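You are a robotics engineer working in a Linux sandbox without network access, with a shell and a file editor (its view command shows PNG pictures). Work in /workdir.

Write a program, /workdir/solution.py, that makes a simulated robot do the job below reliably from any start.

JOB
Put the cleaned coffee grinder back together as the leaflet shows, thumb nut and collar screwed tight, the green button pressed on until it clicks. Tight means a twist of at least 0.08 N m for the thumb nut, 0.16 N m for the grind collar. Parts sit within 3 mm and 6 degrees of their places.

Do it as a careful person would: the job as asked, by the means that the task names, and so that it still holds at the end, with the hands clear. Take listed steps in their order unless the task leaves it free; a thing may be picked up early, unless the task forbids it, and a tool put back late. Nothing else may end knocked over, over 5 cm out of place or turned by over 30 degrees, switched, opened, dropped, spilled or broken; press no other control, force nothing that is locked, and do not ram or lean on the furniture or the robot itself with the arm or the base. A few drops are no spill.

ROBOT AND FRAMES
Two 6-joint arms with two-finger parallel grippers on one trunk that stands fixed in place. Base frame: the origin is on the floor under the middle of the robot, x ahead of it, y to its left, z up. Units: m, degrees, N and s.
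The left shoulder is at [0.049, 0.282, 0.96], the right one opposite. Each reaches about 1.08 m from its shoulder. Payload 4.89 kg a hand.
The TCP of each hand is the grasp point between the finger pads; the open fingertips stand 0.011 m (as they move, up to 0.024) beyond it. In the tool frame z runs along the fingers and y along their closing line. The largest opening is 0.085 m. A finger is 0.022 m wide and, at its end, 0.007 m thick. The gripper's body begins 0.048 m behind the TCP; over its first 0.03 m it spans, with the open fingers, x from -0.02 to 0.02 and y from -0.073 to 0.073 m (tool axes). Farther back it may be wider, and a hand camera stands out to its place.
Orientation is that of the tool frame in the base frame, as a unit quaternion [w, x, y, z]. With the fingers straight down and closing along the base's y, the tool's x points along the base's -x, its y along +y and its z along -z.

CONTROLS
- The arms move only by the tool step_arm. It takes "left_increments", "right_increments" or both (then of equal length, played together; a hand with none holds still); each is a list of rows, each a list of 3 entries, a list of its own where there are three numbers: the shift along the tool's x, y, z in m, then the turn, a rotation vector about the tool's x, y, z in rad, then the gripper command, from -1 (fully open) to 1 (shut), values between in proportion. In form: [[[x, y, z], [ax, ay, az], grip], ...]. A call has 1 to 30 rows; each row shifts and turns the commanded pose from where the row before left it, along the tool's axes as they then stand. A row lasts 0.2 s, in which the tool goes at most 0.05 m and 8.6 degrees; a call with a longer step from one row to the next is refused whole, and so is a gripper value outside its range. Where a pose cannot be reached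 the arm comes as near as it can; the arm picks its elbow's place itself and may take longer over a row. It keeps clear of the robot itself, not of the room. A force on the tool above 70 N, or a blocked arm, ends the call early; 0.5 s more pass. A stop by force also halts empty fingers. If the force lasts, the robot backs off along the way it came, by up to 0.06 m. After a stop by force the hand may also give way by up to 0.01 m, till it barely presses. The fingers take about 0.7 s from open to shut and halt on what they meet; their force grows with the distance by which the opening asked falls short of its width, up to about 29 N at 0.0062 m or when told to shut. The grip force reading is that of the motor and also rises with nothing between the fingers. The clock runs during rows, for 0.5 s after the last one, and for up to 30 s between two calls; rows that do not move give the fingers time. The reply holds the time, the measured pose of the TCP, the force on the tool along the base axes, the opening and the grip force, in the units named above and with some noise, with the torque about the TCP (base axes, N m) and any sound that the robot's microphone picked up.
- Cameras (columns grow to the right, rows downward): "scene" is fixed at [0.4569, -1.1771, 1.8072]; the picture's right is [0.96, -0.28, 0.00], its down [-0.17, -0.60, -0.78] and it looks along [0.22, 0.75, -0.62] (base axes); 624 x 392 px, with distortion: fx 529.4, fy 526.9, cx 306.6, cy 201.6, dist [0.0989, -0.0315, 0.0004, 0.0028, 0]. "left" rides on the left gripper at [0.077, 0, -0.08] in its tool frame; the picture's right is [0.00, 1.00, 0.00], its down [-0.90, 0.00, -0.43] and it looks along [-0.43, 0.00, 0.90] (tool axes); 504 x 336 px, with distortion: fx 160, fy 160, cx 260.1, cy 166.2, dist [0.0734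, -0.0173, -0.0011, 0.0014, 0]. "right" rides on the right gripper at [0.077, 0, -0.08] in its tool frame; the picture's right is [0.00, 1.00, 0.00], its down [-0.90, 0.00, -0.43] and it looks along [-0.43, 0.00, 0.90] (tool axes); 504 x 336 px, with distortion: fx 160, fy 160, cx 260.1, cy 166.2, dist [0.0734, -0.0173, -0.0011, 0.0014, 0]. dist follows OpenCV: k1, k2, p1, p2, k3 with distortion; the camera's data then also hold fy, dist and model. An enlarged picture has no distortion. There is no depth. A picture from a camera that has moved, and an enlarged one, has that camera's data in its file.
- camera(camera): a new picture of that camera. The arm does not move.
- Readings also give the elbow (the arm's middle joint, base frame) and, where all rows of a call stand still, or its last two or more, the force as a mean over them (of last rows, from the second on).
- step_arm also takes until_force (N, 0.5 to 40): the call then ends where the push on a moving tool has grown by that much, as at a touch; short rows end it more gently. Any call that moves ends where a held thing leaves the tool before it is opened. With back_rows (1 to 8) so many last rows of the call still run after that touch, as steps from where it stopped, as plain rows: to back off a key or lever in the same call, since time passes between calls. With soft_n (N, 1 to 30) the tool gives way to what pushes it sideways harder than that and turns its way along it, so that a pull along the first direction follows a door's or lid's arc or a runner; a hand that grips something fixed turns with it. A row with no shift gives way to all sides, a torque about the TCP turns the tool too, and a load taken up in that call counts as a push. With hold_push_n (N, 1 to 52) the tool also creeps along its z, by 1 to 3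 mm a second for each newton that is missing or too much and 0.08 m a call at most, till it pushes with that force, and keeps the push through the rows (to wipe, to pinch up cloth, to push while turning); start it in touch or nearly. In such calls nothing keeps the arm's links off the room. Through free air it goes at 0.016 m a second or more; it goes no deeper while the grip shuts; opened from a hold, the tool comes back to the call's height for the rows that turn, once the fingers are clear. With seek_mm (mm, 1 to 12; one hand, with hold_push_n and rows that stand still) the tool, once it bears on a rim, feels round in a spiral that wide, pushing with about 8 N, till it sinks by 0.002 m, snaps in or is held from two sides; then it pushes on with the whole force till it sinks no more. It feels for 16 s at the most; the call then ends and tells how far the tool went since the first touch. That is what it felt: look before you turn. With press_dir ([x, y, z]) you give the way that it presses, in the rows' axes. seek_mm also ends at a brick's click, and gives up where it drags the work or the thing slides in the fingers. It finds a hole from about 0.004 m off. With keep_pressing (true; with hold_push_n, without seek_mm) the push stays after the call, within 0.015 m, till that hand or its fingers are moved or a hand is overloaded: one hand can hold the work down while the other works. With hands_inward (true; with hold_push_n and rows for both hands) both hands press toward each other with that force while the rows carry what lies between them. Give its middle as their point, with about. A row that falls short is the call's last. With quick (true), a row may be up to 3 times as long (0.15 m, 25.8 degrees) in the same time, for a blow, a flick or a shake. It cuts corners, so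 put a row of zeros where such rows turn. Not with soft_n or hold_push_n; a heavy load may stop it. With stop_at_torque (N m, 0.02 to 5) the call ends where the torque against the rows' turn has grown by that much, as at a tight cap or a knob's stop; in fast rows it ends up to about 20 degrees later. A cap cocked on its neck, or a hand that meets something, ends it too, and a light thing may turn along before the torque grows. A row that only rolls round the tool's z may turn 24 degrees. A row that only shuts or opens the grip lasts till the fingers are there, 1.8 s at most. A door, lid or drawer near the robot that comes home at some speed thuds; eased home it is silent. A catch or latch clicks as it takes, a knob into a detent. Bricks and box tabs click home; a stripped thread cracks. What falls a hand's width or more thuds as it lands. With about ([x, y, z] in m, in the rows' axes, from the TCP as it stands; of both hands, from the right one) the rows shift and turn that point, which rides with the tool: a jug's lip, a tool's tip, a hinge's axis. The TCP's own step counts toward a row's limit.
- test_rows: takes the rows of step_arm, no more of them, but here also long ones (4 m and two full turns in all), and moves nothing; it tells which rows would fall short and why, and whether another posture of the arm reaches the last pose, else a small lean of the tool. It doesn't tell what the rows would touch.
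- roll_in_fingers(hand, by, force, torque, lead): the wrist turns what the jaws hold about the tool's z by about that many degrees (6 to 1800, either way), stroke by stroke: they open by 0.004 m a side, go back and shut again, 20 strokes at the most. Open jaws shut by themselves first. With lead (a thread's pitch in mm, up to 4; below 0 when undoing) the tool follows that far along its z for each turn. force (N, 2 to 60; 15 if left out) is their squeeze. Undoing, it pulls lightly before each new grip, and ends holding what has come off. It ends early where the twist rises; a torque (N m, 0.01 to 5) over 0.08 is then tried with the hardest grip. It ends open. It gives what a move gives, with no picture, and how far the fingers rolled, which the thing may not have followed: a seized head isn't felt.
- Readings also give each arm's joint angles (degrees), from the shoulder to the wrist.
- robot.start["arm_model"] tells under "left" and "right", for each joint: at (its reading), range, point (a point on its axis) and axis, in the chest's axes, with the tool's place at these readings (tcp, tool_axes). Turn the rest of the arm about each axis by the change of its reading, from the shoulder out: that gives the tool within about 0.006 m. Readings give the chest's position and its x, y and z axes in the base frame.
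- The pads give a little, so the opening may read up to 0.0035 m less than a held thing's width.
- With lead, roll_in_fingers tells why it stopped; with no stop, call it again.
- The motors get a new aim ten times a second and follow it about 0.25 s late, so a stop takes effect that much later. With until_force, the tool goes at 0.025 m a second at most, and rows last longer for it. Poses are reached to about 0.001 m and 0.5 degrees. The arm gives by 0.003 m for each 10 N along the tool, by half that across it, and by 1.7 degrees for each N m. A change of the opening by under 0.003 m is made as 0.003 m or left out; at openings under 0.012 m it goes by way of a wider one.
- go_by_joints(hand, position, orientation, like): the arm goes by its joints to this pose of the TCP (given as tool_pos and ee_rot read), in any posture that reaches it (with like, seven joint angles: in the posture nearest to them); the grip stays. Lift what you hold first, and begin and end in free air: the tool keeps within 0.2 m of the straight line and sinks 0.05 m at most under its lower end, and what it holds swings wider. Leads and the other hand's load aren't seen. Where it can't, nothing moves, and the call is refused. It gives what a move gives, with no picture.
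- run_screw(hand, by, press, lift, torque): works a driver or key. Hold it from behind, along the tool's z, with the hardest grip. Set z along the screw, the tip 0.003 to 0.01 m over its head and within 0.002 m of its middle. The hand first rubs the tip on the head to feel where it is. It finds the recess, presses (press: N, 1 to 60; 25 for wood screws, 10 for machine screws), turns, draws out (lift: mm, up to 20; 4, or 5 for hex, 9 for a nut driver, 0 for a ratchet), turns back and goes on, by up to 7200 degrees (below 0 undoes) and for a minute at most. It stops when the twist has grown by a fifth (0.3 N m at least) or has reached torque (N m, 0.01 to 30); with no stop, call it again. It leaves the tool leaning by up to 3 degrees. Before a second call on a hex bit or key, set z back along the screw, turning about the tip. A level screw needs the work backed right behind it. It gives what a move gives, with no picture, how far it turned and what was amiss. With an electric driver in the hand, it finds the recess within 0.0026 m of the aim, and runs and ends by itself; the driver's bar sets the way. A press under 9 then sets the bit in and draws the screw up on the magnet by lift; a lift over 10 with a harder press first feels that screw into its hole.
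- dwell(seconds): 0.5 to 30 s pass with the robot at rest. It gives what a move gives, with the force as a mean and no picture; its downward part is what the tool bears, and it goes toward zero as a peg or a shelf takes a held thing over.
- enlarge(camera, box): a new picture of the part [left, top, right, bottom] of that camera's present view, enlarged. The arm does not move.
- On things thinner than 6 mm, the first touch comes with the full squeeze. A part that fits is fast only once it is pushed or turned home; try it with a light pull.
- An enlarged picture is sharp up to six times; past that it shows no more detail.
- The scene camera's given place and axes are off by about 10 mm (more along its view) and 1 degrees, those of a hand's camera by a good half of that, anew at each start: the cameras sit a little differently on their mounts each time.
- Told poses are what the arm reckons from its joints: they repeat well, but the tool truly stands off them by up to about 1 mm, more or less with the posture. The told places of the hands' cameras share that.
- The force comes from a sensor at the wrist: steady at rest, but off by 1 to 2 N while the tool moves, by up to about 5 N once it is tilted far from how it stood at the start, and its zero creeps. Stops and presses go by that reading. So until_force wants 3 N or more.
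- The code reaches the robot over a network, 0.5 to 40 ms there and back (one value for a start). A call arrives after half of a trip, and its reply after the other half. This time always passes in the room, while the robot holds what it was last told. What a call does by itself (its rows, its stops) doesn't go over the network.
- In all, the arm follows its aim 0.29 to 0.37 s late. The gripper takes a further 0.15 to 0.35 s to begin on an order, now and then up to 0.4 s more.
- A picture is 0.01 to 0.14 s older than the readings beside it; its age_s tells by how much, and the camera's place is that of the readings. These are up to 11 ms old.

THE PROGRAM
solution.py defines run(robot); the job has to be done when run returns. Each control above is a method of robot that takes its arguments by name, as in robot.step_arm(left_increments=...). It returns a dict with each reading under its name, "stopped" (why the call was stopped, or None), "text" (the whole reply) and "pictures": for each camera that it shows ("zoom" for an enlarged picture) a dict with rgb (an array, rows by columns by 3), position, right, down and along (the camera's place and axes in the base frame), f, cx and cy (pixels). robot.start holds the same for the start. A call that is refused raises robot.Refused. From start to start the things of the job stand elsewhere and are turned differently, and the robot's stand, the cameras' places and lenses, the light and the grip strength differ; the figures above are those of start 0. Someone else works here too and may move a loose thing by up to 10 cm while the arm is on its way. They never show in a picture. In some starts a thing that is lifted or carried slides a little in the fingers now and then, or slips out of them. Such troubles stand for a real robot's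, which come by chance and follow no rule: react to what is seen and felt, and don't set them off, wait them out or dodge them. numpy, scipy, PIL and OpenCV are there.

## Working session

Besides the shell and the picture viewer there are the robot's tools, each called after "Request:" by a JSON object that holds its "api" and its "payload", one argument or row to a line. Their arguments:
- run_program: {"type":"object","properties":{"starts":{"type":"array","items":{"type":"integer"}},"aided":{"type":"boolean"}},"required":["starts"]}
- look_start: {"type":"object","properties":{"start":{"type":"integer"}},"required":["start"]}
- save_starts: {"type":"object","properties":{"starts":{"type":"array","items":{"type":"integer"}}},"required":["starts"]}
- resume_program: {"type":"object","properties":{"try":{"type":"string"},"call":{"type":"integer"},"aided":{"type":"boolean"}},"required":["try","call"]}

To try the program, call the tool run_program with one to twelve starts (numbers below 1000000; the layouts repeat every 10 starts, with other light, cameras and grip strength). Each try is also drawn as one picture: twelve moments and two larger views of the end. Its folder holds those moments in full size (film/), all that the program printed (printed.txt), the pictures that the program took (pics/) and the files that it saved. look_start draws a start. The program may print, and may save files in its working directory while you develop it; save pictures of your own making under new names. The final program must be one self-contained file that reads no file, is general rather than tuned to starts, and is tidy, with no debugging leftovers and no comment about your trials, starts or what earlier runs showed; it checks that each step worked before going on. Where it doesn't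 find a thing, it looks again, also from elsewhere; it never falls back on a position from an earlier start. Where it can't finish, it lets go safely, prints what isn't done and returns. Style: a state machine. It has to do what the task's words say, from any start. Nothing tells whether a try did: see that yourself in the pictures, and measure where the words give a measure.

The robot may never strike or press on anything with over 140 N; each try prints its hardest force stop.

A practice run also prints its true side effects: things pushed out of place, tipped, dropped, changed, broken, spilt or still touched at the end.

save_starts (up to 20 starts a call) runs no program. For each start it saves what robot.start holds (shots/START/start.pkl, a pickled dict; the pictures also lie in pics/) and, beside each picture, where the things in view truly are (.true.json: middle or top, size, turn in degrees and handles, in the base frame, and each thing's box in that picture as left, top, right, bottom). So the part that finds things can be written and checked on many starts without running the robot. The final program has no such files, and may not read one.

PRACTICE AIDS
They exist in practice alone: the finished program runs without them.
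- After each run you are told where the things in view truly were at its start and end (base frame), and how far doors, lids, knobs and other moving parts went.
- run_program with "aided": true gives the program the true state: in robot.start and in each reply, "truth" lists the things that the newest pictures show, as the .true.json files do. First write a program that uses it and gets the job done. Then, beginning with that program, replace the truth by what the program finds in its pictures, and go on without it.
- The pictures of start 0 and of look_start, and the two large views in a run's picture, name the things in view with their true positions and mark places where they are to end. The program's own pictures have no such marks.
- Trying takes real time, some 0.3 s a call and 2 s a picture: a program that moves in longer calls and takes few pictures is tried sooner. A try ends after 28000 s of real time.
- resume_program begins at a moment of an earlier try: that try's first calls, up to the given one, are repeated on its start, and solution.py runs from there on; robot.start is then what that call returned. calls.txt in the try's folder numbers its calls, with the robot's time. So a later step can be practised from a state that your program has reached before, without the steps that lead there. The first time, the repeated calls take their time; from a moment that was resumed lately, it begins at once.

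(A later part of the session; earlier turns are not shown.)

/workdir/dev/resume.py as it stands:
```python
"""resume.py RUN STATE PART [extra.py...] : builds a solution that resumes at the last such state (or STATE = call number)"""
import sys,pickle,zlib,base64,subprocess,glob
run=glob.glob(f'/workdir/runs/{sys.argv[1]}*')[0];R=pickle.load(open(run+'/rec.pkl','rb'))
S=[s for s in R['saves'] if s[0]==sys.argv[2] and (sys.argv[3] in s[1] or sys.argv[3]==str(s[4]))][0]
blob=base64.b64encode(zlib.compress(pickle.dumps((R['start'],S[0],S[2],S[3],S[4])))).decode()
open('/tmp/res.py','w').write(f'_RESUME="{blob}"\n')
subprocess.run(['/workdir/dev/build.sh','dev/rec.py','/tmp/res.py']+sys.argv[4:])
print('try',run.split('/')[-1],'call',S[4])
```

```bash
cd /workdir && cat src/60_job.py
```

```text
# ---------------------------------------------------------------- the job

# Where the hands look from, one after the other: distance ahead, distance to either side, lean.
STANCES = ((0.72, 0.28, 15), (0.62, 0.45, 5), (0.8, 0.19, 15), (0.6, 0.2, 10))
MOST_VISITS = 14


class State(Enum):
    CALIBRATE = auto()
    SURVEY = auto()
    SEARCH = auto()
    MAKE_ROOM = auto()
    NEXT_PART = auto()
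    INSPECT = auto()
    PLAN = auto()
    APPROACH = auto()
    GRASP = auto()
    CARRY = auto()
    SET_DOWN = auto()
    ALIGN = auto()
    SLIDE_IN = auto()
    SEAT = auto()
    RELEASE = auto()
    CHECK = auto()
    NUDGE = auto()
    PRESS = auto()
    SCREW = auto()
    RECOVER = auto()
    FINISH = auto()
    GIVE_UP = auto()
    DONE = auto()


class Trouble(Exception):
    """A step did not go as planned."""


class Assembly:
    """The state machine. Each state is the method of its name, which returns the next state."""

    def __init__(self, robot):
        self.robot = robot
        self.arms = [Arm(robot, "left"), Arm(robot, "right")]
        self.room, self.middle = Room(), 0.0
        self.part = self.move = self.load = self.target = self.let_go_at = None
        self.troubled = False   # something has gone wrong since the last survey
        self.felt = False       # the part was felt to come to rest on its seat
        self.fast = False       # it has been pressed or screwed home
        self.turned = 0         # how far it has been screwed down
        self.upset = set()      # the parts that may have fallen over
        self.hunts = Counter()  # how often each has been looked for as a fallen one
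        self.visits = Counter()

    def run(self, state=State.CALIBRATE):
        while state is not State.DONE:
            self.visits[state, self.part] += 1
            if self.visits[state, self.part] > MOST_VISITS:
                state = State.GIVE_UP
            state = self.attempt(getattr(self, state.name.lower())) or State.RECOVER

    def attempt(self, action):
        """What the action returns, or None if it runs into trouble."""
        try:
            return action()
        except (Trouble, self.robot.Refused) as trouble:
            print(f"{self.part.name if self.part else 'grinder'}: {trouble}")
            return None

    # -- helpers

    @property
    def arm(self):
        return self.move.arm

    @property
    def arms_by_choice(self):
        return sorted(self.arms, key=lambda arm: arm is not self.arm)

    @property
    def station(self):
        part, move = self.part, self.move
        return loose_station(part, move.grip, move.spot, False) if move.spot else self.room.seat_station(part, move.grip)

    @property
    def goal(self):
        """The tool's pose with the held part at its target."""
        return self.target @ self.load.frame.inverse()

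    @property
    def shortfall(self):
        """From the target to the held part, in the grinder's axes and in mm."""
        return ((self.arm.pose @ self.load.frame).p - self.target.p) @ self.room.grinder.R / MM

    def near_seat(self, frame):
        return np.linalg.norm((self.part.middle(frame) - self.room.seat(self.part).p) * LEVEL) < 0.04

    def travel(self, arm, goal, wary=False):
        """Takes the hand to a pose. It feels its way among the loose parts, and over the last stretch if wary."""
        load = self.load if self.load and arm is self.arm else None
        planner = Planner(arm, self.room)
        start = planner.way_out(arm.pose, arm.opening, load)
        if np.linalg.norm(start.p - arm.pose.p) > MM:
            print(" way out", (start.p - arm.pose.p) / MM)  #D
            arm.go(start, 0.005, until_force=8)
        way = planner.route(start, goal, arm.opening, load)
        if way is None:
            raise Trouble("there is no free way for the arm")
        brisk = way[:-1] if wary else way
        high = max((i + 1 for i, pose in enumerate(brisk) if pose.p[2] > planner.floor(arm.opening, load) - 0.02), default=0)
        stopped = high and arm.follow(way[:high], rest=2)
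        stopped = stopped or way[high:] and arm.follow(way[high:], rest=2, until_force=10)
        if load:
            self.feel_load()
        if stopped:
            raise Trouble(stopped)

    def park(self, keep=None):
        for arm in self.arms:
            goal = Frame(np.array([0.48, 0.5 * arm.outward, 1.2]), tool_axes(15 * arm.outward, 0))
            if arm is not keep and np.linalg.norm(goal.p - arm.pose.p) > 0.02:
                self.travel(arm, goal)

    def take_stance(self, state):
        ahead, aside, lean = STANCES[(self.visits[state, self.part] - 1) % len(STANCES)]
        if any(arm.pose.p[2] < 1.18 for arm in self.arms) and self.room.grinder:
            self.park()
        goals = {arm: Frame(np.array([ahead, self.middle + aside * arm.outward, 1.19]), tool_axes(0, lean))
                 for arm in self.arms}
        for arm in sorted(goals, key=lambda arm: (arm.pose.p[1] - goals[arm].p[1]) * arm.outward):
            if np.linalg.norm(goals[arm].p - arm.pose.p) > 0.05:
                arm.go(goals[arm], TRAVEL_STEP, rest=2)
            if arm.grip > -1:
                arm.set_fingers(FULL_OPENING)

    def feel_load(self):
        if not self.arm.holding:
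            raise Trouble("it slipped out of the fingers")

    def look_at(self, arm, part, frame, radius=None):
        return arm.look(part.middle(frame), radius or 1.3 * part.extent + 0.02, self.room.solids(part))

    def look_for(self, parts, views, places):
        """Takes a closer look at the likeliest spots in each arm's views, and notes the parts found there."""
        loose, tries = self.room.loose, Counter()
        seen = [(score, arm, part, frame) for arm, view in views for part in parts
                for score, frame in sightings(view, part, places, 2 * MM) if score > SIGHTING_SCORE]
        for _, arm, part, frame in sorted(seen, key=lambda sighting: -sighting[0]):
            vacant = all(np.linalg.norm(frame.p - loose[other].p) > max(part.radius, other.radius) for other in loose)
            if vacant and part not in loose and tries[part] < 4:
                tries[part] += 1
                frame = locate_loose(self.look_at(arm, part, frame), part, frame)
                if frame:
                    loose[part] = frame

    def look_for_fallen(self, part, views):
        """Takes a closer look wherever the counter is not bare, and notes where the part most likely lies."""
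        room, tried, found = self.room, [], []
        places = room.places((0.8, self.middle), 0.35, 0.75, 5 * MM)
        seen = [(score, arm, place) for arm, view in views for score, place in odd_places(view, part, places, room.solids())]
        ledges = room.grinder.out(np.array(LEDGES) * MM)
        seen += [(0, min(self.arms, key=lambda arm: np.linalg.norm(arm.pose.p - place)), place) for place in ledges]
        for _, arm, place in sorted(seen, key=lambda sighting: -sighting[0]):
            if all(np.linalg.norm(place - other) > 0.02 for other in tried):
                tried.append(place)
                view = self.look_at(arm, part, Frame(place), 2 * part.extent + 0.03)
                found.append(locate_fallen([view], part, place, 0.6 * part.extent + 0.015))
                if found[-1][1] > CLEAR_SUPPORT:
                    break
        frame, score = max(found, key=lambda result: result[1])
        self.hunts[part] += 1
        if score > (CLEAR_SUPPORT if self.hunts[part] <= len(STANCES) else FAIR_SUPPORT):
            room.loose[part] = frame
            self.upset.add(part)

    def look_from_aside(self, frame, views):
        """Takes a hand to where it sees the part well, and otherwise than in the views. Returns its arm."""
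        options = {arm: Planner(arm, self.room, self.part).lookout(self.part, frame, views) for arm in self.arms}
        arm = min(options, key=lambda arm: options[arm][0] + 3 * np.linalg.norm(arm.pose.p - frame.p))
        self.park(arm)
        self.travel(arm, options[arm][1])
        arm.set_fingers(FULL_OPENING)
        return arm

    def see_load(self):
        """Measures how the part sits in the fingers. Returns whether it has stayed where it was."""
        part, before = self.part, self.load.frame
        self.load.squash = 0.9 * max(1 - self.arm.opening / (2 * part.radius), 0) * bool(self.move.grip.squash)
        view = self.arm.look_in_hand(part.middle(before), 1.3 * part.extent + 0.016)
        frame, quality = locate_in_fingers(view, self.load)
        change = before.inverse() @ frame
        print(" in hand", (frame.p - before.p) / MM, round(change.tilt, 1), round(quality, 2))  #D
        if quality < POOR_FIT:
            raise Trouble("it is not seen in the fingers")
        self.load.frame = frame
        return bool(np.linalg.norm(change.p) < 3 * MM and change.tilt < 3)

    def choose_target(self):
        """Picks the spin at which the held part is best put down. Returns whether there is one."""
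        arm, station, grasp = self.arm, self.station, self.load.frame.inverse()
        planner, targets = Planner(arm, self.room), spins(station.frame, SPINS)
        costs = planner.station_costs(station, self.move.grip, grasp)
        costs += [abs(planner.yaw_change(arm.pose, target @ grasp)) / 600 for target in targets]
        if station.keyed:
            costs[SPINS % 180 != 0] = np.inf
        self.target = targets[costs.argmin()]
        return np.isfinite(costs.min())

    def choose_spot(self):
        """Picks a bare spot for the held part, other than the last one tried. Returns whether there is one."""
        part, tried = self.part, self.move.spot or Frame()
        held = self.arm.pose @ self.load.frame
        for like, place, yaw in itertools.product((tried, held), self.room.free_spots(part), range(0, 360, 45)):
            self.move.spot = part.resting(place, like.tilt, yaw)
            if np.linalg.norm(tried.p - place) > 0.1 and self.choose_target():
                return True
        return False

    def lower_and_let_go(self):
        arm = self.arm
        arm.shift((self.room.counter - arm.pose.p[2]) * UP, 0.003, until_force=4)
        self.load = None
        arm.set_fingers(self.move.grip.wide)
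        arm.shift(loose_station(self.part, self.move.grip, self.target, False).track[-1], 0.01)

    def carry_aside(self):
        if self.choose_spot():
            self.travel(self.arm, self.goal.shifted(self.station.track[-1]))

    def see_grinder(self, arm):
        """Measures the grinder's place anew from where the hand is."""
        room = self.room
        blockers = [part.solid(frame) for part, frame in room.loose.items()]
        if self.load:
            blockers.append(self.load.solid(arm.pose))
        seat = room.seat(self.part).p
        views = [arm.look((seat + room.grinder.out((0.02, 0, 0.12))) / 2, 0.12, blockers),
                 arm.look(seat, self.part.radius + 0.025, blockers)]
        frame, _ = best_shift(views, room.edges, room.grinder, level_shifts(6 * MM, 0.5 * MM), 0.5 * MM)
        frame, quality = fit_edges(views, room.edges, frame, (3, 3, 0.5, 0, 0, 2))
        print(" grinder", (frame.p - room.grinder.p) / MM, round(frame.yaw - room.grinder.yaw, 2), round(quality, 2))  #D
        shift = frame.p - room.grinder.p
        if quality < (POOR_FIT if np.linalg.norm(shift) < 2 * MM else FAIR_FIT):
            raise Trouble("the grinder is not where it was")
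        room.grinder = frame.shifted(-shift * UP * ramp(quality, GOOD_FIT, CLEAR_FIT))

    # -- states

    def calibrate(self):
        views = [View(picture, told_camera(picture)) for picture in self.robot.start["pictures"].values()]
        near = spot_red_housing(views, COUNTER_HEIGHT)
        self.middle = 0 if near is None else near[1]
        self.take_stance(State.CALIBRATE)
        return State.SURVEY if all([arm.calibrate() for arm in self.arms]) else State.CALIBRATE

    def survey(self):
        room = self.room
        self.take_stance(State.SURVEY)
        wide = [arm.look() for arm in self.arms]
        near = spot_red_housing(wide, COUNTER_HEIGHT)
        if near is None:
            return State.SURVEY
        grinder = find_grinder([arm.look(near + 0.1 * UP, 0.18) for arm in self.arms], near, room.edges, room.grinder)
        if not grinder:
            return State.SURVEY
        print("grinder", grinder.p / MM, grinder.yaw)  #D
        room.grinder, self.middle, self.troubled = grinder, grinder.p[1], False
        room.leaflet, room.wall = room.leaflet or find_leaflet(wide, grinder), room.wall or find_wall(wide, grinder)
        del self.visits[State.SURVEY, self.part], self.visits[State.SEARCH, self.part]
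        return State.SEARCH

    def search(self):
        room, stances = self.room, self.visits[State.SEARCH, self.part]
        self.take_stance(State.SEARCH)
        known, room.loose = room.loose, room.loose if stances > 1 else {}
        tiles = [(arm, arm.look(np.array([x, arm.pose.p[1] + y, room.counter]), 0.16, room.solids()))
                 for arm in self.arms for x in (0.66, 0.93) for y in (-0.17, 0.17)]
        self.look_for(room.missing, tiles, room.places((0.8, self.middle), 0.35, 0.75))
        room.loose = {**known, **room.loose}
        if self.part in room.missing:
            self.look_for_fallen(self.part, tiles)
        print("missing", [p.name for p in room.missing])  #D
        if room.missing and stances < len(STANCES):
            return State.SEARCH
        if self.move and self.move.part in room.missing and self.move.part is self.part:
            return State.CHECK
        return State.NEXT_PART if self.part else State.MAKE_ROOM

    def make_room(self):
        room = self.room
        move = plan_slide(room, self.arms)
        if not move.arm or self.visits[State.MAKE_ROOM, self.part] > 3:
            return State.NEXT_PART
        arm, hold = move.arm, room.grinder @ move.grasp
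        print(" slide", arm.side, (move.spot.p - room.grinder.p) / MM, move.spot.yaw - room.grinder.yaw, move.cost)  #D
        self.park(arm)
        arm.set_fingers(move.grip.wide)
        self.travel(arm, hold.shifted(SLIDE_HOVER * UP))
        if not arm.go(hold, 0.005, until_force=6):
            arm.set_fingers(0)
            arm.bear_on(UP, 11)
            way = [frame @ move.grasp for frame in slide(room.grinder, move.spot, 28)]
            arm.bear_on(UP, 11, [frame @ hold.inverse() @ arm.pose for frame in way], rest=2)
            print(" dragged", (arm.pose.p - way[-1].p) / MM, arm.force, self.robot.truth.get("grinder body"))  #D
            arm.bear_on(-UP, 3, rest=12, soft_n=1)
            print(" settled", (arm.pose.p - way[-1].p) / MM, tool_angles(arm.pose), arm.force, self.robot.truth.get("grinder body"))  #D
            arm.set_fingers(move.grip.wide)
            room.grinder = move.spot
        arm.shift(SLIDE_HOVER * UP, 0.008)
        return State.SURVEY

    def next_part(self):
        room = self.room
        if room.fitted == LEAFLET_ORDER:
            return State.FINISH
< truncated lines 317-328 >
...   for _ in range(2):
            frame = loose[part]
            place = part.middle(frame) * LEVEL + (frame.p[2] - part.lift(frame.tilt)) * UP
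            views.append(self.look_at(self.look_from_aside(frame, views), part, frame, 1.5 * part.extent + 0.03))
            loose[part], score = locate_fallen(views, part, place, part.extent)
            print(" truly", (part.middle(loose[part]) - true_thing(self).get("centre", 0)) / MM, true_thing(self).get("tilt"))  #D
            if score < FAIR_SUPPORT:
                del loose[part]
                return State.SEARCH
        if loose[part].upright:
            self.upset.discard(part)
        return State.PLAN

    def plan(self):
        room = self.room
        move = plan_move(room, self.arms, self.part)
        move = move if move.arm else plan_clearing(room, self.arms, self.part)
        if not move.arm:
            raise Trouble("no hand can take it to its seat")
        self.move, self.part = move, move.part
        print("====", self.part.name, self.arm.side, tool_angles(room.loose[self.part] @ move.grasp), move.grip.width, move.grip.lean, round(move.cost, 2), move.spot and (move.spot.p, round(move.spot.tilt)))  #D
        return State.APPROACH

    def approach(self):
        arm, part, move, room = self.arm, self.part, self.move, self.room
        before = room.loose[part]
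        self.park(arm)
        arm.set_fingers(move.grip.wide)
        self.travel(arm, (before @ move.grasp).shifted(loose_station(part, move.grip, before, True).track[-1]))
        frame = locate_loose(self.look_at(arm, part, before), part, before)
        if not frame and self.near_seat(before):
            return State.CHECK
        if not frame:
            del room.loose[part]
            self.look_for([part], [(arm, self.look_at(arm, part, before, 0.15))], room.places(before.p, 0.13, 0.13))
            return State.NEXT_PART
        room.loose[part] = frame
        moved = np.linalg.norm(frame.p - before.p) > 5 * MM or np.abs(frame.R - before.R).max() > 0.07
        return State.PLAN if moved else State.GRASP

    def grasp(self):
        arm, part, grip = self.arm, self.part, self.move.grip
        frame = self.room.loose[part]
        goal, hover = frame @ self.move.grasp, loose_station(part, grip, frame, True).track[-1]
        arm.go(goal, 0.005, goal.shifted(hover), rest=1, until_force=6)
        if np.linalg.norm(arm.pose.p - goal.p) > 3 * MM:
            arm.go(goal.shifted(hover), 0.01)
            raise Trouble("the hand met something on its way down")
        if grip.height < 1 and frame.p[2] < self.room.counter + 3 * MM:
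            growth = fingertip_reach(grip.width * MM) - fingertip_reach(grip.wide)
            arm.shift(-(growth + 4 * MM) * UP, MM, until_force=3)
            print(" counter", (arm.pose.p - goal.p) / MM, arm.force)  #D
            arm.shift(-growth * arm.pose.R[2, 2] * UP)
        arm.set_fingers(*np.linspace(grip.width + grip.squash + 3, grip.width, 5) * MM if grip.squash else [0])
        print(" width", arm.opening, arm.read("grasp_force"), arm.force, (arm.pose.p - goal.p) / MM)  #D
        load, self.felt = Load(part, arm.pose.inverse() @ frame), False
        caught = arm.holding and arm.opening < grip.slack - 4 * MM
        stuck = caught and arm.shift(hover, 0.005, rest=1, until_force=10) and arm.holding
        self.fast = bool(stuck and not part.pitch)
        if stuck or not caught or not arm.holding:
            self.room.misses[grip] += 1
            self.upset.add(part)
            arm.set_fingers(grip.wide)
            arm.go(goal.shifted(hover), 0.01, rest=2)
            return State.NEXT_PART if not (stuck and self.near_seat(frame)) else State.SCREW if part.pitch else State.CHECK
        self.turned = 0
        self.load = load
        del self.room.loose[part]
        return State.CARRY

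    def carry(self):
        arm = self.arm
        if not self.choose_target():
            raise Trouble("it cannot be put down as it is held")
        hover = self.goal.shifted(self.station.track[-1])
        self.travel(arm, hover if self.move.spot else Planner(arm, self.room).vantage(hover, arm.opening, self.load))
        return State.SET_DOWN if self.move.spot else State.ALIGN

    def set_down(self):
        arm = self.arm
        unmoved = self.attempt(self.see_load)
        if unmoved is False:
            return State.CARRY
        if arm.go(self.goal.shifted((5 + self.move.grip.drop) * MM * UP), 0.004, until_force=4) and unmoved:
            raise Trouble("something stands on the spot meant for it")
        self.room.loose[self.part] = self.target
        self.lower_and_let_go()
        return State.NEXT_PART

    def align(self):
        before = self.room.grinder
        self.see_grinder(self.arm)
        self.target = self.room.grinder @ before.inverse() @ self.target
        if not self.see_load():
            return State.CARRY
        self.travel(self.arm, self.goal.shifted(self.station.track[-1]), wary=True)
        return State.SLIDE_IN if self.part is CUP else State.SEAT

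    def slide_in(self):
        """Slides the cup between the rails until it touches the housing, then back to its place."""
        arm, front = self.arm, self.room.grinder.R[:, 0]
        hover, start = arm.pose, self.goal.shifted((CUP_SLIDE * front + 2 * UP) * MM)
        if not arm.go(start, 0.003, until_force=5):
            arm.go(start.shifted(-(CUP_SLIDE + 7) * MM * front), 0.0015, start, until_force=4)
            print(" in", self.shortfall)  #D
            self.feel_load()
            if self.shortfall[0] < 0:
                arm.shift(3 * MM * front, rest=1)
                self.felt = bool(arm.shift(-6 * MM * UP, 0.001, until_force=4))
                print(" down", self.shortfall)  #D
                return State.RELEASE
            arm.go(start, 0.003, until_force=8)
        arm.go(hover, 0.005, until_force=8)
        return State.CARRY

    def seat(self):
        """Lowers the part until it rests, or as far as the fingers can follow it."""
        arm, part, release = self.arm, self.part, self.move.grip.release
        rest, width, hover = release + part.proud, arm.opening, self.goal.shifted(self.station.track[-1])
        limit = rest + (9 if release else 2.5)
        touched = arm.go(self.goal.shifted((release or rest - 4) * MM * UP), 0.003 if part is GUARD else 0.002, hover, until_force=5)
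        print(" down", self.shortfall, arm.force)  #D
        if self.shortfall[2] > limit and arm.holding:
            arm.bear_on(-UP, 6, seek_mm=3)
            print(" sought", self.shortfall, arm.force)  #D
        kept = arm.holding and abs(arm.opening - width) < 4 * MM
        if self.shortfall[2] < limit or not kept:
            self.felt = bool(touched and kept and not release)
            return State.RELEASE
        if arm.shift((hover.p - arm.pose.p) * UP, 0.004, until_force=15):
            return State.RELEASE
        if self.station.keyed:
            tries = self.visits[State.SEAT, part]
            self.load.frame = spins(self.load.frame, [4 * tries * (-1) ** tries])[0]
        return State.CARRY

    def release(self):
        arm, part = self.arm, self.part
        away = self.goal.shifted(self.station.track[2])
        self.load, self.room.loose[part] = None, self.room.seat(part).shifted(part.proud * MM * UP)
        arm.set_fingers(self.move.grip.slack)
        arm.shift(max(away.p[2] - arm.pose.p[2], 0) * UP, 0.008, rest=2)
        self.let_go_at = arm.pose
        return State.CHECK

    def check(self):
        """Looks whether the part sits in its place, if need be from two sides."""
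        arm, part, room, views = self.arm, self.part, self.room, []
        for again in (False, True):
            if again:
                arm = self.look_from_aside(room.seat(part), views)
                self.see_grinder(arm)
            place = room.seat(part).shifted((0 if self.fast else part.proud) * MM * UP)
            views.append(self.look_at(arm, part, place))
            frame, quality = locate_on_seat(views, part, place, FAIR_FIT if self.felt else GOOD_FIT)
            print(" sits", place.into(frame.p) / MM, round(frame.tilt, 1), round(quality, 2), self.felt)  #D
            seen = quality > (POOR_FIT if self.felt and again else FAIR_FIT)
            if seen and np.linalg.norm(frame.p - place.p) < 3 * MM and frame.tilt < 5:
                room.loose[part] = place
                if part.proud and not self.fast:
                    return State.SCREW if part.pitch else State.PRESS
                room.fitted += (part,)
                del room.loose[part]
                self.felt = self.fast = False
                return State.NEXT_PART
        frame = frame if seen else part in self.upset and locate_perched(views, part, room.seat(part))
        if not frame:
            room.loose.pop(part, None)
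            raise Trouble("it is not on its seat")
        room.loose[part] = frame
        cocked = self.move.grip.squash and frame.upright and self.visits[State.NUDGE, part] < 6
        return State.NUDGE if cocked else State.NEXT_PART

    def nudge(self):
        """Draws a soft part that lies cocked back over its seat, pressing lightly with a fingertip on either side."""
        arm, part, move = self.arm, self.part, self.move
        frame, seat = self.room.loose[part], self.room.seat(part)
        astray = (part.middle(frame) - seat.p) * LEVEL
        hover, touch = self.let_go_at.shifted(astray), seat.shifted(part.height * UP) @ move.grasp
        self.park(arm)
        arm.set_fingers(move.grip.width * MM)
        self.travel(arm, hover)
        arm.shift((touch.p - hover.p - 2 * MM) * UP, 0.002, until_force=3)
        start = arm.pose.shifted(-MM * UP)
        arm.go(start.shifted(-astray - 0.02 * frame.R[:, 2] * LEVEL - MM * UP), 0.0007, start, rest=2, until_force=7)
        print(" nudge", (arm.pose.p - start.p) / MM, arm.force)  #D
        arm.shift((hover.p - arm.pose.p) * UP, 0.008)
        arm.set_fingers(move.grip.slack)
        return State.CHECK

    def press(self):
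        """Presses the button on with the shut fingertips, harder and harder until it clicks."""
        arm, pose = plan_press(self.room, self.arms_by_choice, self.part)
        if not arm:
            raise Trouble("no hand can press it")
        print(" press with", arm.side, tool_angles(pose))  #D
        self.move.arm = arm
        self.park(arm)
        arm.set_fingers(0)
        self.travel(arm, pose.shifted(0.015 * UP))
        arm.sounds = ""
        arm.go(pose.shifted(-4 * MM * UP), 0.003, until_force=4)
        for force in (18, 28, 40, 52):
            arm.bear_on(-UP, force)
            print(" press", (arm.pose.p - pose.p) / MM, arm.force)  #D
            self.fast = self.felt = "snap" in arm.sounds or "click" in arm.sounds
            if self.fast:
                break
        arm.go(pose.shifted(TOUCH_HOVER * UP), 0.008)
        arm.set_fingers(self.move.grip.slack)
        return State.CHECK if self.fast else State.NEXT_PART

    def screw(self):
        """Turns the part down its thread, stroke by stroke, until it is tight."""
        part, room, slack = self.part, self.room, self.move.grip.slack
        arm, stroke = plan_stroke(room, self.arms_by_choice, part)
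        if not arm:
            raise Trouble("no hand can turn it")
        self.move.arm, before = arm, room.grinder
        print(" stroke", arm.side, len(stroke), tool_angles(stroke[0]))  #D
        self.park(arm)
        arm.set_fingers(slack)
        self.travel(arm, stroke[0].shifted(0.035 * UP))
        self.see_grinder(arm)
        axis, stroke = room.grinder.p, [frame.shifted(-before.p) for frame in stroke]
        if arm.go(stroke[0].shifted(axis), 0.005, until_force=6):
            raise Trouble("the hand met something on its way down")
        needed, sweep = 360 * part.proud / part.pitch, (len(stroke) - 1) * TURN_STEP
        most = max(needed, self.turned) + 1000
        while self.turned < most and not self.fast:
            arm.set_fingers(0)
            start, step = arm.pose, TURN_STEP if self.turned + sweep < needed - 150 else TURN_STEP / 2
            stopped = arm.follow([start.swung(axis, -angle).shifted(-(0.3 + part.pitch * angle / 360) * MM * UP)
                                  for angle in np.arange(step, sweep + 1, step)], stop_at_torque=part.torque + 0.04)
            done = (tool_angles(start)[0] - tool_angles(arm.pose)[0] + 20) % 360 - 20
            self.turned, strain = self.turned + done, arm.force
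            print(" turned", round(self.turned), arm.force, arm.read("wrist_torque")[2], arm.opening)  #D
            arm.set_fingers(slack)
            axis = axis + (strain - arm.force) * LEVEL * ARM_GIVE / 2
            arm.follow([frame.shifted(axis) for frame in stroke[max(0, round(done / TURN_STEP))::-1]], rest=1)
            self.fast = self.felt = bool(stopped and self.tighten(axis))
        room.grinder = Frame(axis, room.grinder.R)
        arm.shift(0.035 * UP, 0.008, rest=2)
        return State.CHECK if self.fast else State.NEXT_PART

    def tighten(self, axis):
        """Turns on in small steps, till the twist stays high or a firm stop comes. Returns whether the part is tight."""
        arm, snug = self.arm, 1.5 * self.part.torque
        start, idle, twists, tight = arm.pose, arm.steady_twist(axis), [0], False
        arm.set_fingers(0)
        while not tight and len(twists) < (55 if max(twists) > 0.85 * snug else 20):
            arm.follow([arm.pose.swung(axis, -0.8)], rest=2)
            twists.append(arm.twist(axis) - idle)
            print(round(twists[-1], 2), end=" ")  #D
            firm = twists[-1] > snug + 0.08 and arm.steady_twist(axis) - idle > snug + 0.05
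            tight = firm or sum(twist > snug for twist in twists) >= 10
        arm.set_fingers(self.move.grip.slack)
        arm.go(start, rest=1)
        return tight

    def recover(self):
        """Has what is held put aside, and then everything looked over anew."""
        self.troubled = True
        self.upset.add(self.part)
        if not self.load:
            return State.SURVEY
        self.arm.follow([], rest=4)
        if self.arm.holding and self.choose_spot():
            return State.CARRY
        if self.arm.holding:
            self.lower_and_let_go()
        elif not self.move.spot and np.hypot(*self.shortfall[:2]) < 15:
            return State.RELEASE
        self.load = None
        return State.SURVEY

    def give_up(self):
        if self.load:
            self.attempt(self.carry_aside)
            self.attempt(self.lower_and_let_go)
        return State.FINISH

    def finish(self):
        if self.room.grinder:
            self.attempt(self.park)
        left = [part.name for part in LEAFLET_ORDER if part not in self.room.fitted]
        print(f"Not done: still to be fitted are {', '.join(left)}." if left else "The grinder is put together.")
        return State.DONE


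def run(robot):
    Assembly(robot).run()
```

```bash
cd /workdir && sed -n 312,332p src/60_job.py && python3 dev/resume.py 042_start92 recover 99
```

```text
    def next_part(self):
        room = self.room
        if room.fitted == LEAFLET_ORDER:
            return State.FINISH
        part = self.part = LEAFLET_ORDER[len(room.fitted)]
        if self.troubled:
            return State.SURVEY
        if part not in room.loose:
            return State.SEARCH
        frame = room.loose[part]
        return State.PLAN if self.near_seat(frame) or (frame.upright and part not in self.upset) else State.INSPECT

    def inspect(self):
        """Looks from two sides which way up a part lies."""
        part, loose, views = self.part, self.room.loose, []
        for _ in range(2):
            frame = loose[part]
            place = part.middle(frame) * LEVEL + (frame.p[2] - part.lift(frame.tilt)) * UP
            views.append(self.look_at(self.look_from_aside(frame, views), part, frame, 1.5 * part.extent + 0.03))
            loose[part], score = locate_fallen(views, part, place, part.extent)
2206 solution.py
try 042_start92 call 99
```

Request:
{"api": "resume_program", "payload": {
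  "try": "042_start92",
  "call": 99,
  "aided": true
}}

```text
start 92: the program ran to its end; ended at 225 s after 130 calls; force stops 0; side effects: none; picture: runs/044_start92/film.png
truly, at the start (base frame, m): grinder body middle [0.82, -0.048, 0.917], turned -95.0 degrees; paddle wheel middle [0.73, 0.1, 0.828], turned 35.0 degrees; cone burr middle [0.805, 0.068, 0.831], turned -111.0 degrees; ring burr middle [0.876, 0.087, 0.835], turned -9.0 degrees; gasket middle [0.994, 0.011, 0.827], turned -77.0 degrees; bean hopper middle [0.711, -0.205, 0.864], turned -74.0 degrees; finger guard middle [0.746, 0.324, 0.849], turned -161.0 degrees; hopper lid middle [0.642, -0.528, 0.836], turned 164.0 degrees; grounds cup middle [1.001, 0.223, 0.857], turned -166.0 degrees; thumb nut middle [0.753, -0.358, 0.829], turned 104.0 degrees; grind collar middle [0.825, 0.235, 0.847], turned 112.0 degrees; start button middle [0.901, 0.177, 0.829], turned 84.0 degrees; leaflet middle [0.888, -0.402, 0.955], turned -100.0 degrees
truly, at the end (base frame, m): grinder body middle [0.82, -0.048, 0.917], turned -95.0 degrees; paddle wheel middle [0.869, -0.043, 0.992], turned -64.0 degrees; cone burr middle [0.805, 0.068, 0.831], turned -111.0 degrees; ring burr middle [0.876, 0.087, 0.835], turned -9.0 degrees; gasket middle [0.994, 0.011, 0.827], turned -77.0 degrees; bean hopper middle [0.711, -0.205, 0.864], turned -74.0 degrees; finger guard middle [0.746, 0.324, 0.849], turned -161.0 degrees; hopper lid middle [0.642, -0.528, 0.836], turned 164.0 degrees; grounds cup middle [0.774, -0.046, 0.871], turned -171.0 degrees; thumb nut middle [0.753, -0.358, 0.829], turned 104.0 degrees; grind collar middle [0.825, 0.235, 0.847], turned 112.0 degrees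; start button middle [0.735, -0.093, 0.844], turned 87.0 degrees
truly, parts that move: top workshop drawer slides from 0 (shut) to 306 (open) mm: 0 at the start, 0 to 0 on the way, 0 at the end; top plan drawer slides from 0 (shut) to 306 (open) mm: 0 at the start, 0 to 0 on the way, 0 at the end; third workshop drawer slides from 0 (shut) to 306 (open) mm: 0 at the start, 0 to 0 on the way, 0 at the end; third plan drawer slides from 0 (shut) to 306 (open) mm: 0 at the start, 0 to 0 on the way, 0 at the end; top guest drawer slides from 0 (shut) to 306 (open) mm: 0 at the start, 0 to 0 on the way, 0 at the end
EXC check:paddle wheel IndexError('index 0 is out of bounds for axis 0 with size 0')
last check:paddle wheel calls 229 time 224.4 cpu 40
```

```bash
cd /workdir && cat runs/044_start92/printed.txt | tail -30; tail -60 runs/044_start92/log.txt; cat src/35_find.py
```

```text
EXC check:paddle wheel IndexError('index 0 is out of bounds for axis 0 with size 0')
last check:paddle wheel calls 229 time 224.4 cpu 40
missing ['paddle wheel']
[169] search  lies paddle wheel 180/0:0.16 0/0:0.15
 lies paddle wheel 0/0:0.16 180/0:0.15
 lies paddle wheel 0/0:0.14 180/0:0.12
 lies paddle wheel 0/0:0.16 180/0:0.16
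 lies paddle wheel 180/0:0.16 0/0:0.13
 lies paddle wheel 180/0:0.17 0/0:0.16
 lies paddle wheel 180/0:0.19 0/0:0.16
 lies paddle wheel 180/0:0.18 0/0:0.13
 lies paddle wheel 0/0:0.18 180/0:0.17
 lies paddle wheel 180/0:0.17 0/0:0.13
 lies paddle wheel 180/0:0.29 0/0:0.19
 lies paddle wheel 0/0:0.23 180/0:0.18
 lies paddle wheel 180/0:0.21 0/0:0.14
 lies paddle wheel 0/0:0.15 180/0:0.11
 lies paddle wheel 180/0:0.13 0/0:0.11
missing ['paddle wheel']
[194] search  lies paddle wheel 180/0:0.40 0/0:0.37
 lies paddle wheel 0/0:0.00 180/0:0.00
 lies paddle wheel 180/0:0.12 0/0:0.11
 lies paddle wheel 0/0:0.17 180/0:0.15
 lies paddle wheel 180/0:0.21 0/0:0.14
 lies paddle wheel 180/0:0.21 0/0:0.17
 lies paddle wheel 180/0:0.21 0/0:0.18
 lies paddle wheel 0/0:0.14 180/0:0.13
 lies paddle wheel 180/0:0.12 0/0:0.10
 lies paddle wheel 180/0:0.13 0/0:0.12
 lies paddle wheel 180/0:0.22 0/0:0.09
 lies paddle wheel 180/0:0.12 0/0:0.10
 lies paddle wheel 180/0:0.11 0/0:0.09
 lies paddle wheel 180/0:0.23 0/0:0.07
 lies paddle wheel 0/0:0.18 180/0:0.14
 lies paddle wheel 180/0:0.21 0/0:0.17
 lies paddle wheel 0/0:0.12 180/0:0.11
 lies paddle wheel 180/0:0.18 0/0:0.11
missing ['paddle wheel']
[222] check  sits [0. 0. 0.] 0.0 0.0 False
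 grinder [ 0.62 -0.54 -1.24] -0.16 0.73
Traceback (most recent call last):
  File "solution.py", line 2197, in run
    elif state: job.run(State[state.upper()] if 'State' in globals() else state)
                ~~~~~~~^^^^^^^^^^^^^^^^^^^^^^^^^^^^^^^^^^^^^^^^^^^^^^^^^^^^^^^^^
  File "solution.py", line 1550, in run
    state = self.attempt(getattr(self, state.name.lower())) or State.RECOVER
            ~~~~~~~~~~~~^^^^^^^^^^^^^^^^^^^^^^^^^^^^^^^^^^^
  File "solution.py", line 1555, in attempt
    return action()
  File "solution.py", line 2188, in g
    out = f()
  File "solution.py", line 1971, in check
    frame, quality = locate_on_seat(views, part, place, FAIR_FIT if self.felt else GOOD_FIT)
                     ~~~~~~~~~~~~~~^^^^^^^^^^^^^^^^^^^^^^^^^^^^^^^^^^^^^^^^^^^^^^^^^^^^^^^^^
  File "solution.py", line 881, in locate_on_seat
    return locate(views, part.edges, seat, shifts, tilted_frames(part, seat, (8, 16, 24), 9), (3, 3, 3, 4, 4, 0), enough)
  File "solution.py", line 858, in locate
    other = fit_edges(views, edges, start, free, reaches=(9, 5, 3, 3))
  File "solution.py", line 672, in fit_edges
    tolerance = np.concatenate([np.full(len(local), max(1, MODEL_ERROR * view.pixels_per_metre(frame.out(local[0]))))
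                                                                                                         ~~~~~^^^
IndexError: index 0 is out of bounds for axis 0 with size 0


# ---------------------------------------------------------------- finding things

def level_shifts(half, step):
    return grid(span(half, step), span(half, step), [0])


def colour_match(view, part, places):
    """How well the picture's colours suit the part standing at each of the places."""
    score = np.ones(len(places))
    near = heading(view.camera.p - places)
    for name, radius, height, half in part.colours:
        alive = np.flatnonzero(score > 0.1)
        if len(alive):
            angles = near[alive, None] + np.linspace(-half, half, 13)[:-1] + half / 12 + (180 if half < 0 else 0)
            score[alive] *= view.share(name, places[alive, None] + (radial(angles) * radius + UP * height) * MM)
    return score


def sightings(view, part, places, step, count=3):
    """The likeliest spots of a standing part, by colour and outline: a list of (score, frame)."""
    places = places[view.holds(view.project(places + UP * part.colours[0][2] * MM), 10)]
    score, found = colour_match(view, part, places), []
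    for _ in range(4 * count):
        if len(found) == count or not len(score) or score.max() <= 0.1:
            break
        colours, place = score.max(), places[score.argmax()]
        score[np.linalg.norm(places - place, axis=1) < 12 * MM] = 0
        rim = place + radial(np.arange(0, 360, 30)) * part.colours[0][1] * MM + UP * part.colours[0][2] * MM
        if hidden(rim, view.camera.p, view.blockers).mean() < 0.5:
            frame, _ = best_shift([view], part.edges, Frame(place), level_shifts(8 * MM, step / 2), step / 2)
            frame, outline = best_shift([view], part.edges, frame, level_shifts(step / 2, step / 6), step / 6)
            found.append((outline * np.sqrt(colours), frame))
    return found


def odd_places(view, part, places, known, count=3):
    """Where the counter looks least like bare wood over a patch of the part's size: a list of (score, place)."""
    eye, found = view.camera.p, []
    places = places[view.holds(view.project(places))]
    places = places[~hidden(places, eye, view.blockers + known, 6 * MM, 0.003)]
    if not len(places):
        return found
    odd = np.maximum(view.colour("not wood"), ramp(np.hypot(*view.slopes(1)).max(-1), 0.04, 0.1))
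    odd = sample(cv2.dilate(odd, np.ones((3, 3))), view.project(places))
    patches = KDTree(places).query_ball_point(places, 1.3 * part.extent)
    score = np.array([odd[patch].sum() for patch in patches]) / max(map(len, patches))
    while len(found) < count and score.max() > SIGHTING_SCORE:
        place = places[score.argmax()]
        found.append((score.max(), place + (eye - place) * LEVEL * min(part.radius, part.height) / (eye - place)[2]))
        score[np.linalg.norm(places - place, axis=1) < part.extent + 0.025] = 0
    return found


def spot_red_housing(views, counter):
    """A rough place of the grinder: where all the views see red."""
    places = grid(np.arange(0.4, 1.2, 0.01), np.arange(-0.8, 0.8, 0.01), [counter])
    core = grid(*[span(0.03, 0.03)] * 2, [0.04, 0.07, 0.1])
    score = np.sum([np.sqrt(view.share("red", places[:, None] + core)) for view in views], 0)
    return places[score.argmax()] if score.max() > 0.6 else None


def find_grinder(views, near, edges, before):
    """The grinder's frame near a rough place, or None. If it was seen before, it still faces much the same way."""
    plate = grid(np.linspace(70, 130, 5), span(60, 20), [14]) * MM

    def ranked(starts, half, step):
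        found = [best_shift(views, edges, start, level_shifts(half, step), step) for start in starts]
        found = [(score - (not before) * max(view.share("wood", frame.out(plate)) for view in views), frame)
                 for frame, score in found]
        return sorted(found, key=lambda candidate: -candidate[0])

    rough = ranked(spins(Frame(near), before.yaw + span(40, 5) if before else np.arange(0, 360, 5)), 0.05, 5 * MM)
    fine = ranked([start for _, frame in rough[:4] for start in spins(frame, span(4, 1))], 6 * MM, 2 * MM)
    print("grinder scores", [round(c[0], 2) for c in rough[:4]], round(fine[0][0], 2), (fine[0][1].p - near) / MM)  #D
    return fit_edges(views, edges, fine[0][1], (5, 5, 5, 0, 0, 3))[0] if rough[0][0] > 0.3 else None


def find_leaflet(views, grinder):
    """The leaflet's frame: a light board with the counter's wood before and beside it."""
    half = LEAFLET_HALF_WIDTH
    rims = [leaflet_points(np.linspace(6 - half, half - 6, 12), [8]),
            leaflet_points([8 - half, half - 8], np.linspace(10, 200, 8))]
    beyond = [grid([12], np.linspace(-half, half, 12), [0]) * MM,
              leaflet_points([-half - 14, half + 14], np.linspace(5, 70, 6))]
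    best, places, yaws = None, grid(np.arange(0.55, 1.1, 0.01), grinder.p[1] + span(0.8, 0.01), grinder.p[2:]), span(45, 3)
    for _ in range(2):
        results = []
        for view, yaw in itertools.product(views, yaws):
            score = np.ones(len(places))
            for name, points in zip(("white", "white", "wood", "wood"), rims + beyond):
                alive = score > 0.2
                score[alive] *= view.share(name, places[alive, None] + points @ turn("z", 180 + yaw).T)
            results.append((score.max(), yaw, places[score > score.max() - 0.01].mean(0)))
        score, yaw, place = max(results, key=lambda result: result[0])
        best = Frame(place, turn("z", 180 + yaw)) if score > 0.25 else None
        places, yaws = place + level_shifts(0.02, 2 * MM), yaw + span(3, 0.5)
    return best


def find_wall(views, grinder):
    """A frame on the counter's far edge, with x into the wall: the wood ends there and at the near edge."""
    results = []
    places = grinder.p + grid(np.arange(0.06, COUNTER_DEPTH, 4 * MM), [0], [0])
    for yaw in span(30, 0.5):
        score = 0
        for view, (depth, out) in itertools.product(views, ((0, radial(yaw)), (-COUNTER_DEPTH, -radial(yaw)))):
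            edge = places[:, None] + grid([depth], span(0.5, 0.02), [0]) @ turn("z", yaw).T
            wood = [sample(view.colour("wood"), view.project(edge + out * by)) for by in (-0.008, 0.008, 0.05, 0.1)]
            score = score + (wood[0] * np.prod(1 - np.array(wood[1:]), 0) * view.holds(view.project(edge))).sum(1)
        results.append((score.max(), Frame(places[score.argmax()], turn("z", yaw))))
    return max(results, key=lambda result: result[0])[1]


def locate_loose(view, part, expected):
    """The frame of a part that stands or lies about as it is expected to, or None."""
    frame, _ = best_shift([view], part.edges, expected, level_shifts(0.012, 0.6 * MM), 0.6 * MM)
    frame, quality = fit_edges([view], part.edges, frame, (5, 5, 0.5, 0, 0, 1.0 * expected.lying))
    frame = frame.shifted((expected.p - frame.p) * UP)
    print(" seen", part.name, (frame.p - expected.p)[:2] / MM, round(quality, 2))  #D
    unmoved = np.linalg.norm(part.middle(frame) - part.middle(expected)) < 2 * MM
    if quality < (FAIR_FIT if unmoved else CLEAR_FIT) * (1 if expected.upright else 0.6):
        return None
    return turn_to_tabs(view, frame) if part is RING and frame.upright else frame


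def support(views, part, frame):
    """How well the pictures bear out the part's outline in the frame."""
    return best_shift(views, part.edges, frame, np.zeros((1, 3)), 0.5 * MM)[1]


def band_share(view, part, frame):
    """How much of the part's band shows its colour, if the part lies in the frame."""
    name, radius, height = part.band
    points = (radial(np.arange(360)) * radius + UP * height) * MM
    behind = part.bodies[0].contains(points + 3 * MM * unit(frame.into(view.camera.p) - points))
    return (sample(view.colour(name), view.project(frame.out(points))) * ~behind).mean()


def locate_fallen(views, part, place, reach):
    """The frame of a part that lies any way up within reach of a place, and how well its outline is supported."""
    def ranked(starts, half, step):
        found = [best_shift(views, part.edges, start, level_shifts(half, step), step) for start in starts]
        return [frame for frame, _ in sorted(found, key=lambda candidate: -candidate[1])]

    results, step = [], part.extent / 8
    for tilt in (0, *part.rests):
        lying = bool(tilt % 180)
        rough = ranked([part.resting(place, tilt, yaw) for yaw in span(180 * lying, 12)], reach, step)
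        opposite = [frame for frame in rough if frame.R[:2, 2] @ rough[0].R[:2, 2] < -0.3]
        for start in rough[:2] + opposite[:1]:
            start = ranked([start.swung(part.middle(start), angle) for angle in span(6 * lying, 3)], step, step / 4)[0]
            frame, _ = fit_edges(views, part.edges, start, (3, 3, 0.5, 0, 0, 3 * lying))
            score = support(views, part, frame)
            marks = np.mean([band_share(view, part, frame) for view in views]) if part.band else 0
            weight = 1 + min(4 * marks, 0.4) + 0.05 * (not tilt)
            results.append((score * weight, frame.shifted((start.p - frame.p) * UP), score))
    print(" lies", part.name, *[f"{r[1].tilt:.0f}/{heading(r[1].R[:, 2]):.0f}:{r[0]:.2f}" for r in sorted(results, key=lambda r: -r[0])[:5]])  #D
    return max(results, key=lambda result: result[0])[1:]


def locate(views, edges, expected, shifts, tilted, freedom, enough=GOOD_FIT):
    """A frame and the quality of its fit: the expected one, unless a shifted or a tilted one is clearly better."""
    frame, quality = fit_edges(views, edges, expected, (1, 1, 1, 0, 0, 0), reaches=(9, 5, 3, 3))
    for starts, free in (([expected], (*freedom[:3], 0, 0, 0)), (tilted, freedom)):
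        if quality < enough:
            start, _ = max((best_shift(views, edges, start, shifts, 1.5 * MM) for start in starts), key=lambda s: s[1])
            other = fit_edges(views, edges, start, free, reaches=(9, 5, 3, 3))
            frame, quality = other if other[1] > quality + 1 - GOOD_FIT else (frame, quality)
    return frame, quality


def locate_in_fingers(view, load):
    """The frame of a held part, which may have slid or swung between the pads. The view is in the tool frame."""
    pads = Frame(0.012 * UP)
    swung = [pads @ Frame(R=R) @ pads.inverse() @ load.frame for R in turn("y", span(36, 6))]
    shifts = grid(span(0.018, 1.5 * MM), [0], np.arange(-0.006, 0.025, 1.5 * MM))
    return locate([view], load.edges, load.frame, shifts, swung, (3, 1, 3, 0.5, 4, 0.5))


def tilted_frames(part, frame, tilts, step):
    """The part's frame tilted about its middle, to all sides in steps of about so many degrees."""
    middle = Frame(part.middle(frame))
    return [middle @ Frame(R=turn("z", way) @ turn("y", tilt) @ turn("z", -way)) @ middle.inverse() @ frame
            for tilt in tilts for way in np.linspace(0, 360, int(360 * np.sin(np.radians(tilt)) / step) + 2)[1:]]


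def locate_on_seat(views, part, seat, enough):
    """The frame of a part that has been let go over its seat: it may be stuck or cocked."""
    shifts = grid(*[span(10 * MM, 2 * MM)] * 2, np.arange(0, 0.031, 3 * MM))
    return locate(views, part.edges, seat, shifts, tilted_frames(part, seat, (8, 16, 24), 9), (3, 3, 3, 4, 4, 0), enough)


def locate_perched(views, part, seat):
    """The frame of a part that has tumbled beside its seat and lies there any way up, or None."""
    step = max(part.extent / 5, 3.5 * MM)
    shifts = grid(*[span(0.025, step)] * 2, np.arange(min(CAP_HEIGHT - part.seat[2], 0) * MM, 0.035, step))
    rough = [best_shift(views, part.edges, start, shifts, step) for start in tilted_frames(part, seat, range(0, 181, 20), 20)]
    fits = [fit_edges(views, part.edges, start, (4, 4, 4, 12, 12, 12), reaches=(12, 9, 7, 5, 3, 3))
            for start, _ in sorted(rough, key=lambda candidate: -candidate[1])[:8]]
    frame, _ = max(fits, key=lambda fit: support(views, part, fit[0]))
    print(" perched", seat.into(part.middle(frame)) / MM, frame.tilt, support(views, part, frame))  #D
    return frame if support(views, part, frame) > PERCHED_SUPPORT else None


def turn_to_tabs(view, frame):
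    """The ring burr's frame, turned so that its red tabs lie along y."""
    tab = grid(span(4, 1), [22.5, 24.5], np.linspace(1, 9, 5)) * MM
    tabs = np.vstack([tab, tab * (1, -1, 1)])
    turned = spins(frame, span(90, 1)[:-1])
    score = view.share("red", np.array([candidate.out(tabs) for candidate in turned]))
    weight = ramp(score, 0.7 * score.max(), score.max() + 1e-6)
    angle = heading(weight @ radial(2 * span(90, 1)[:-1])) / 2
    return frame @ Frame(R=turn("z", angle))
```

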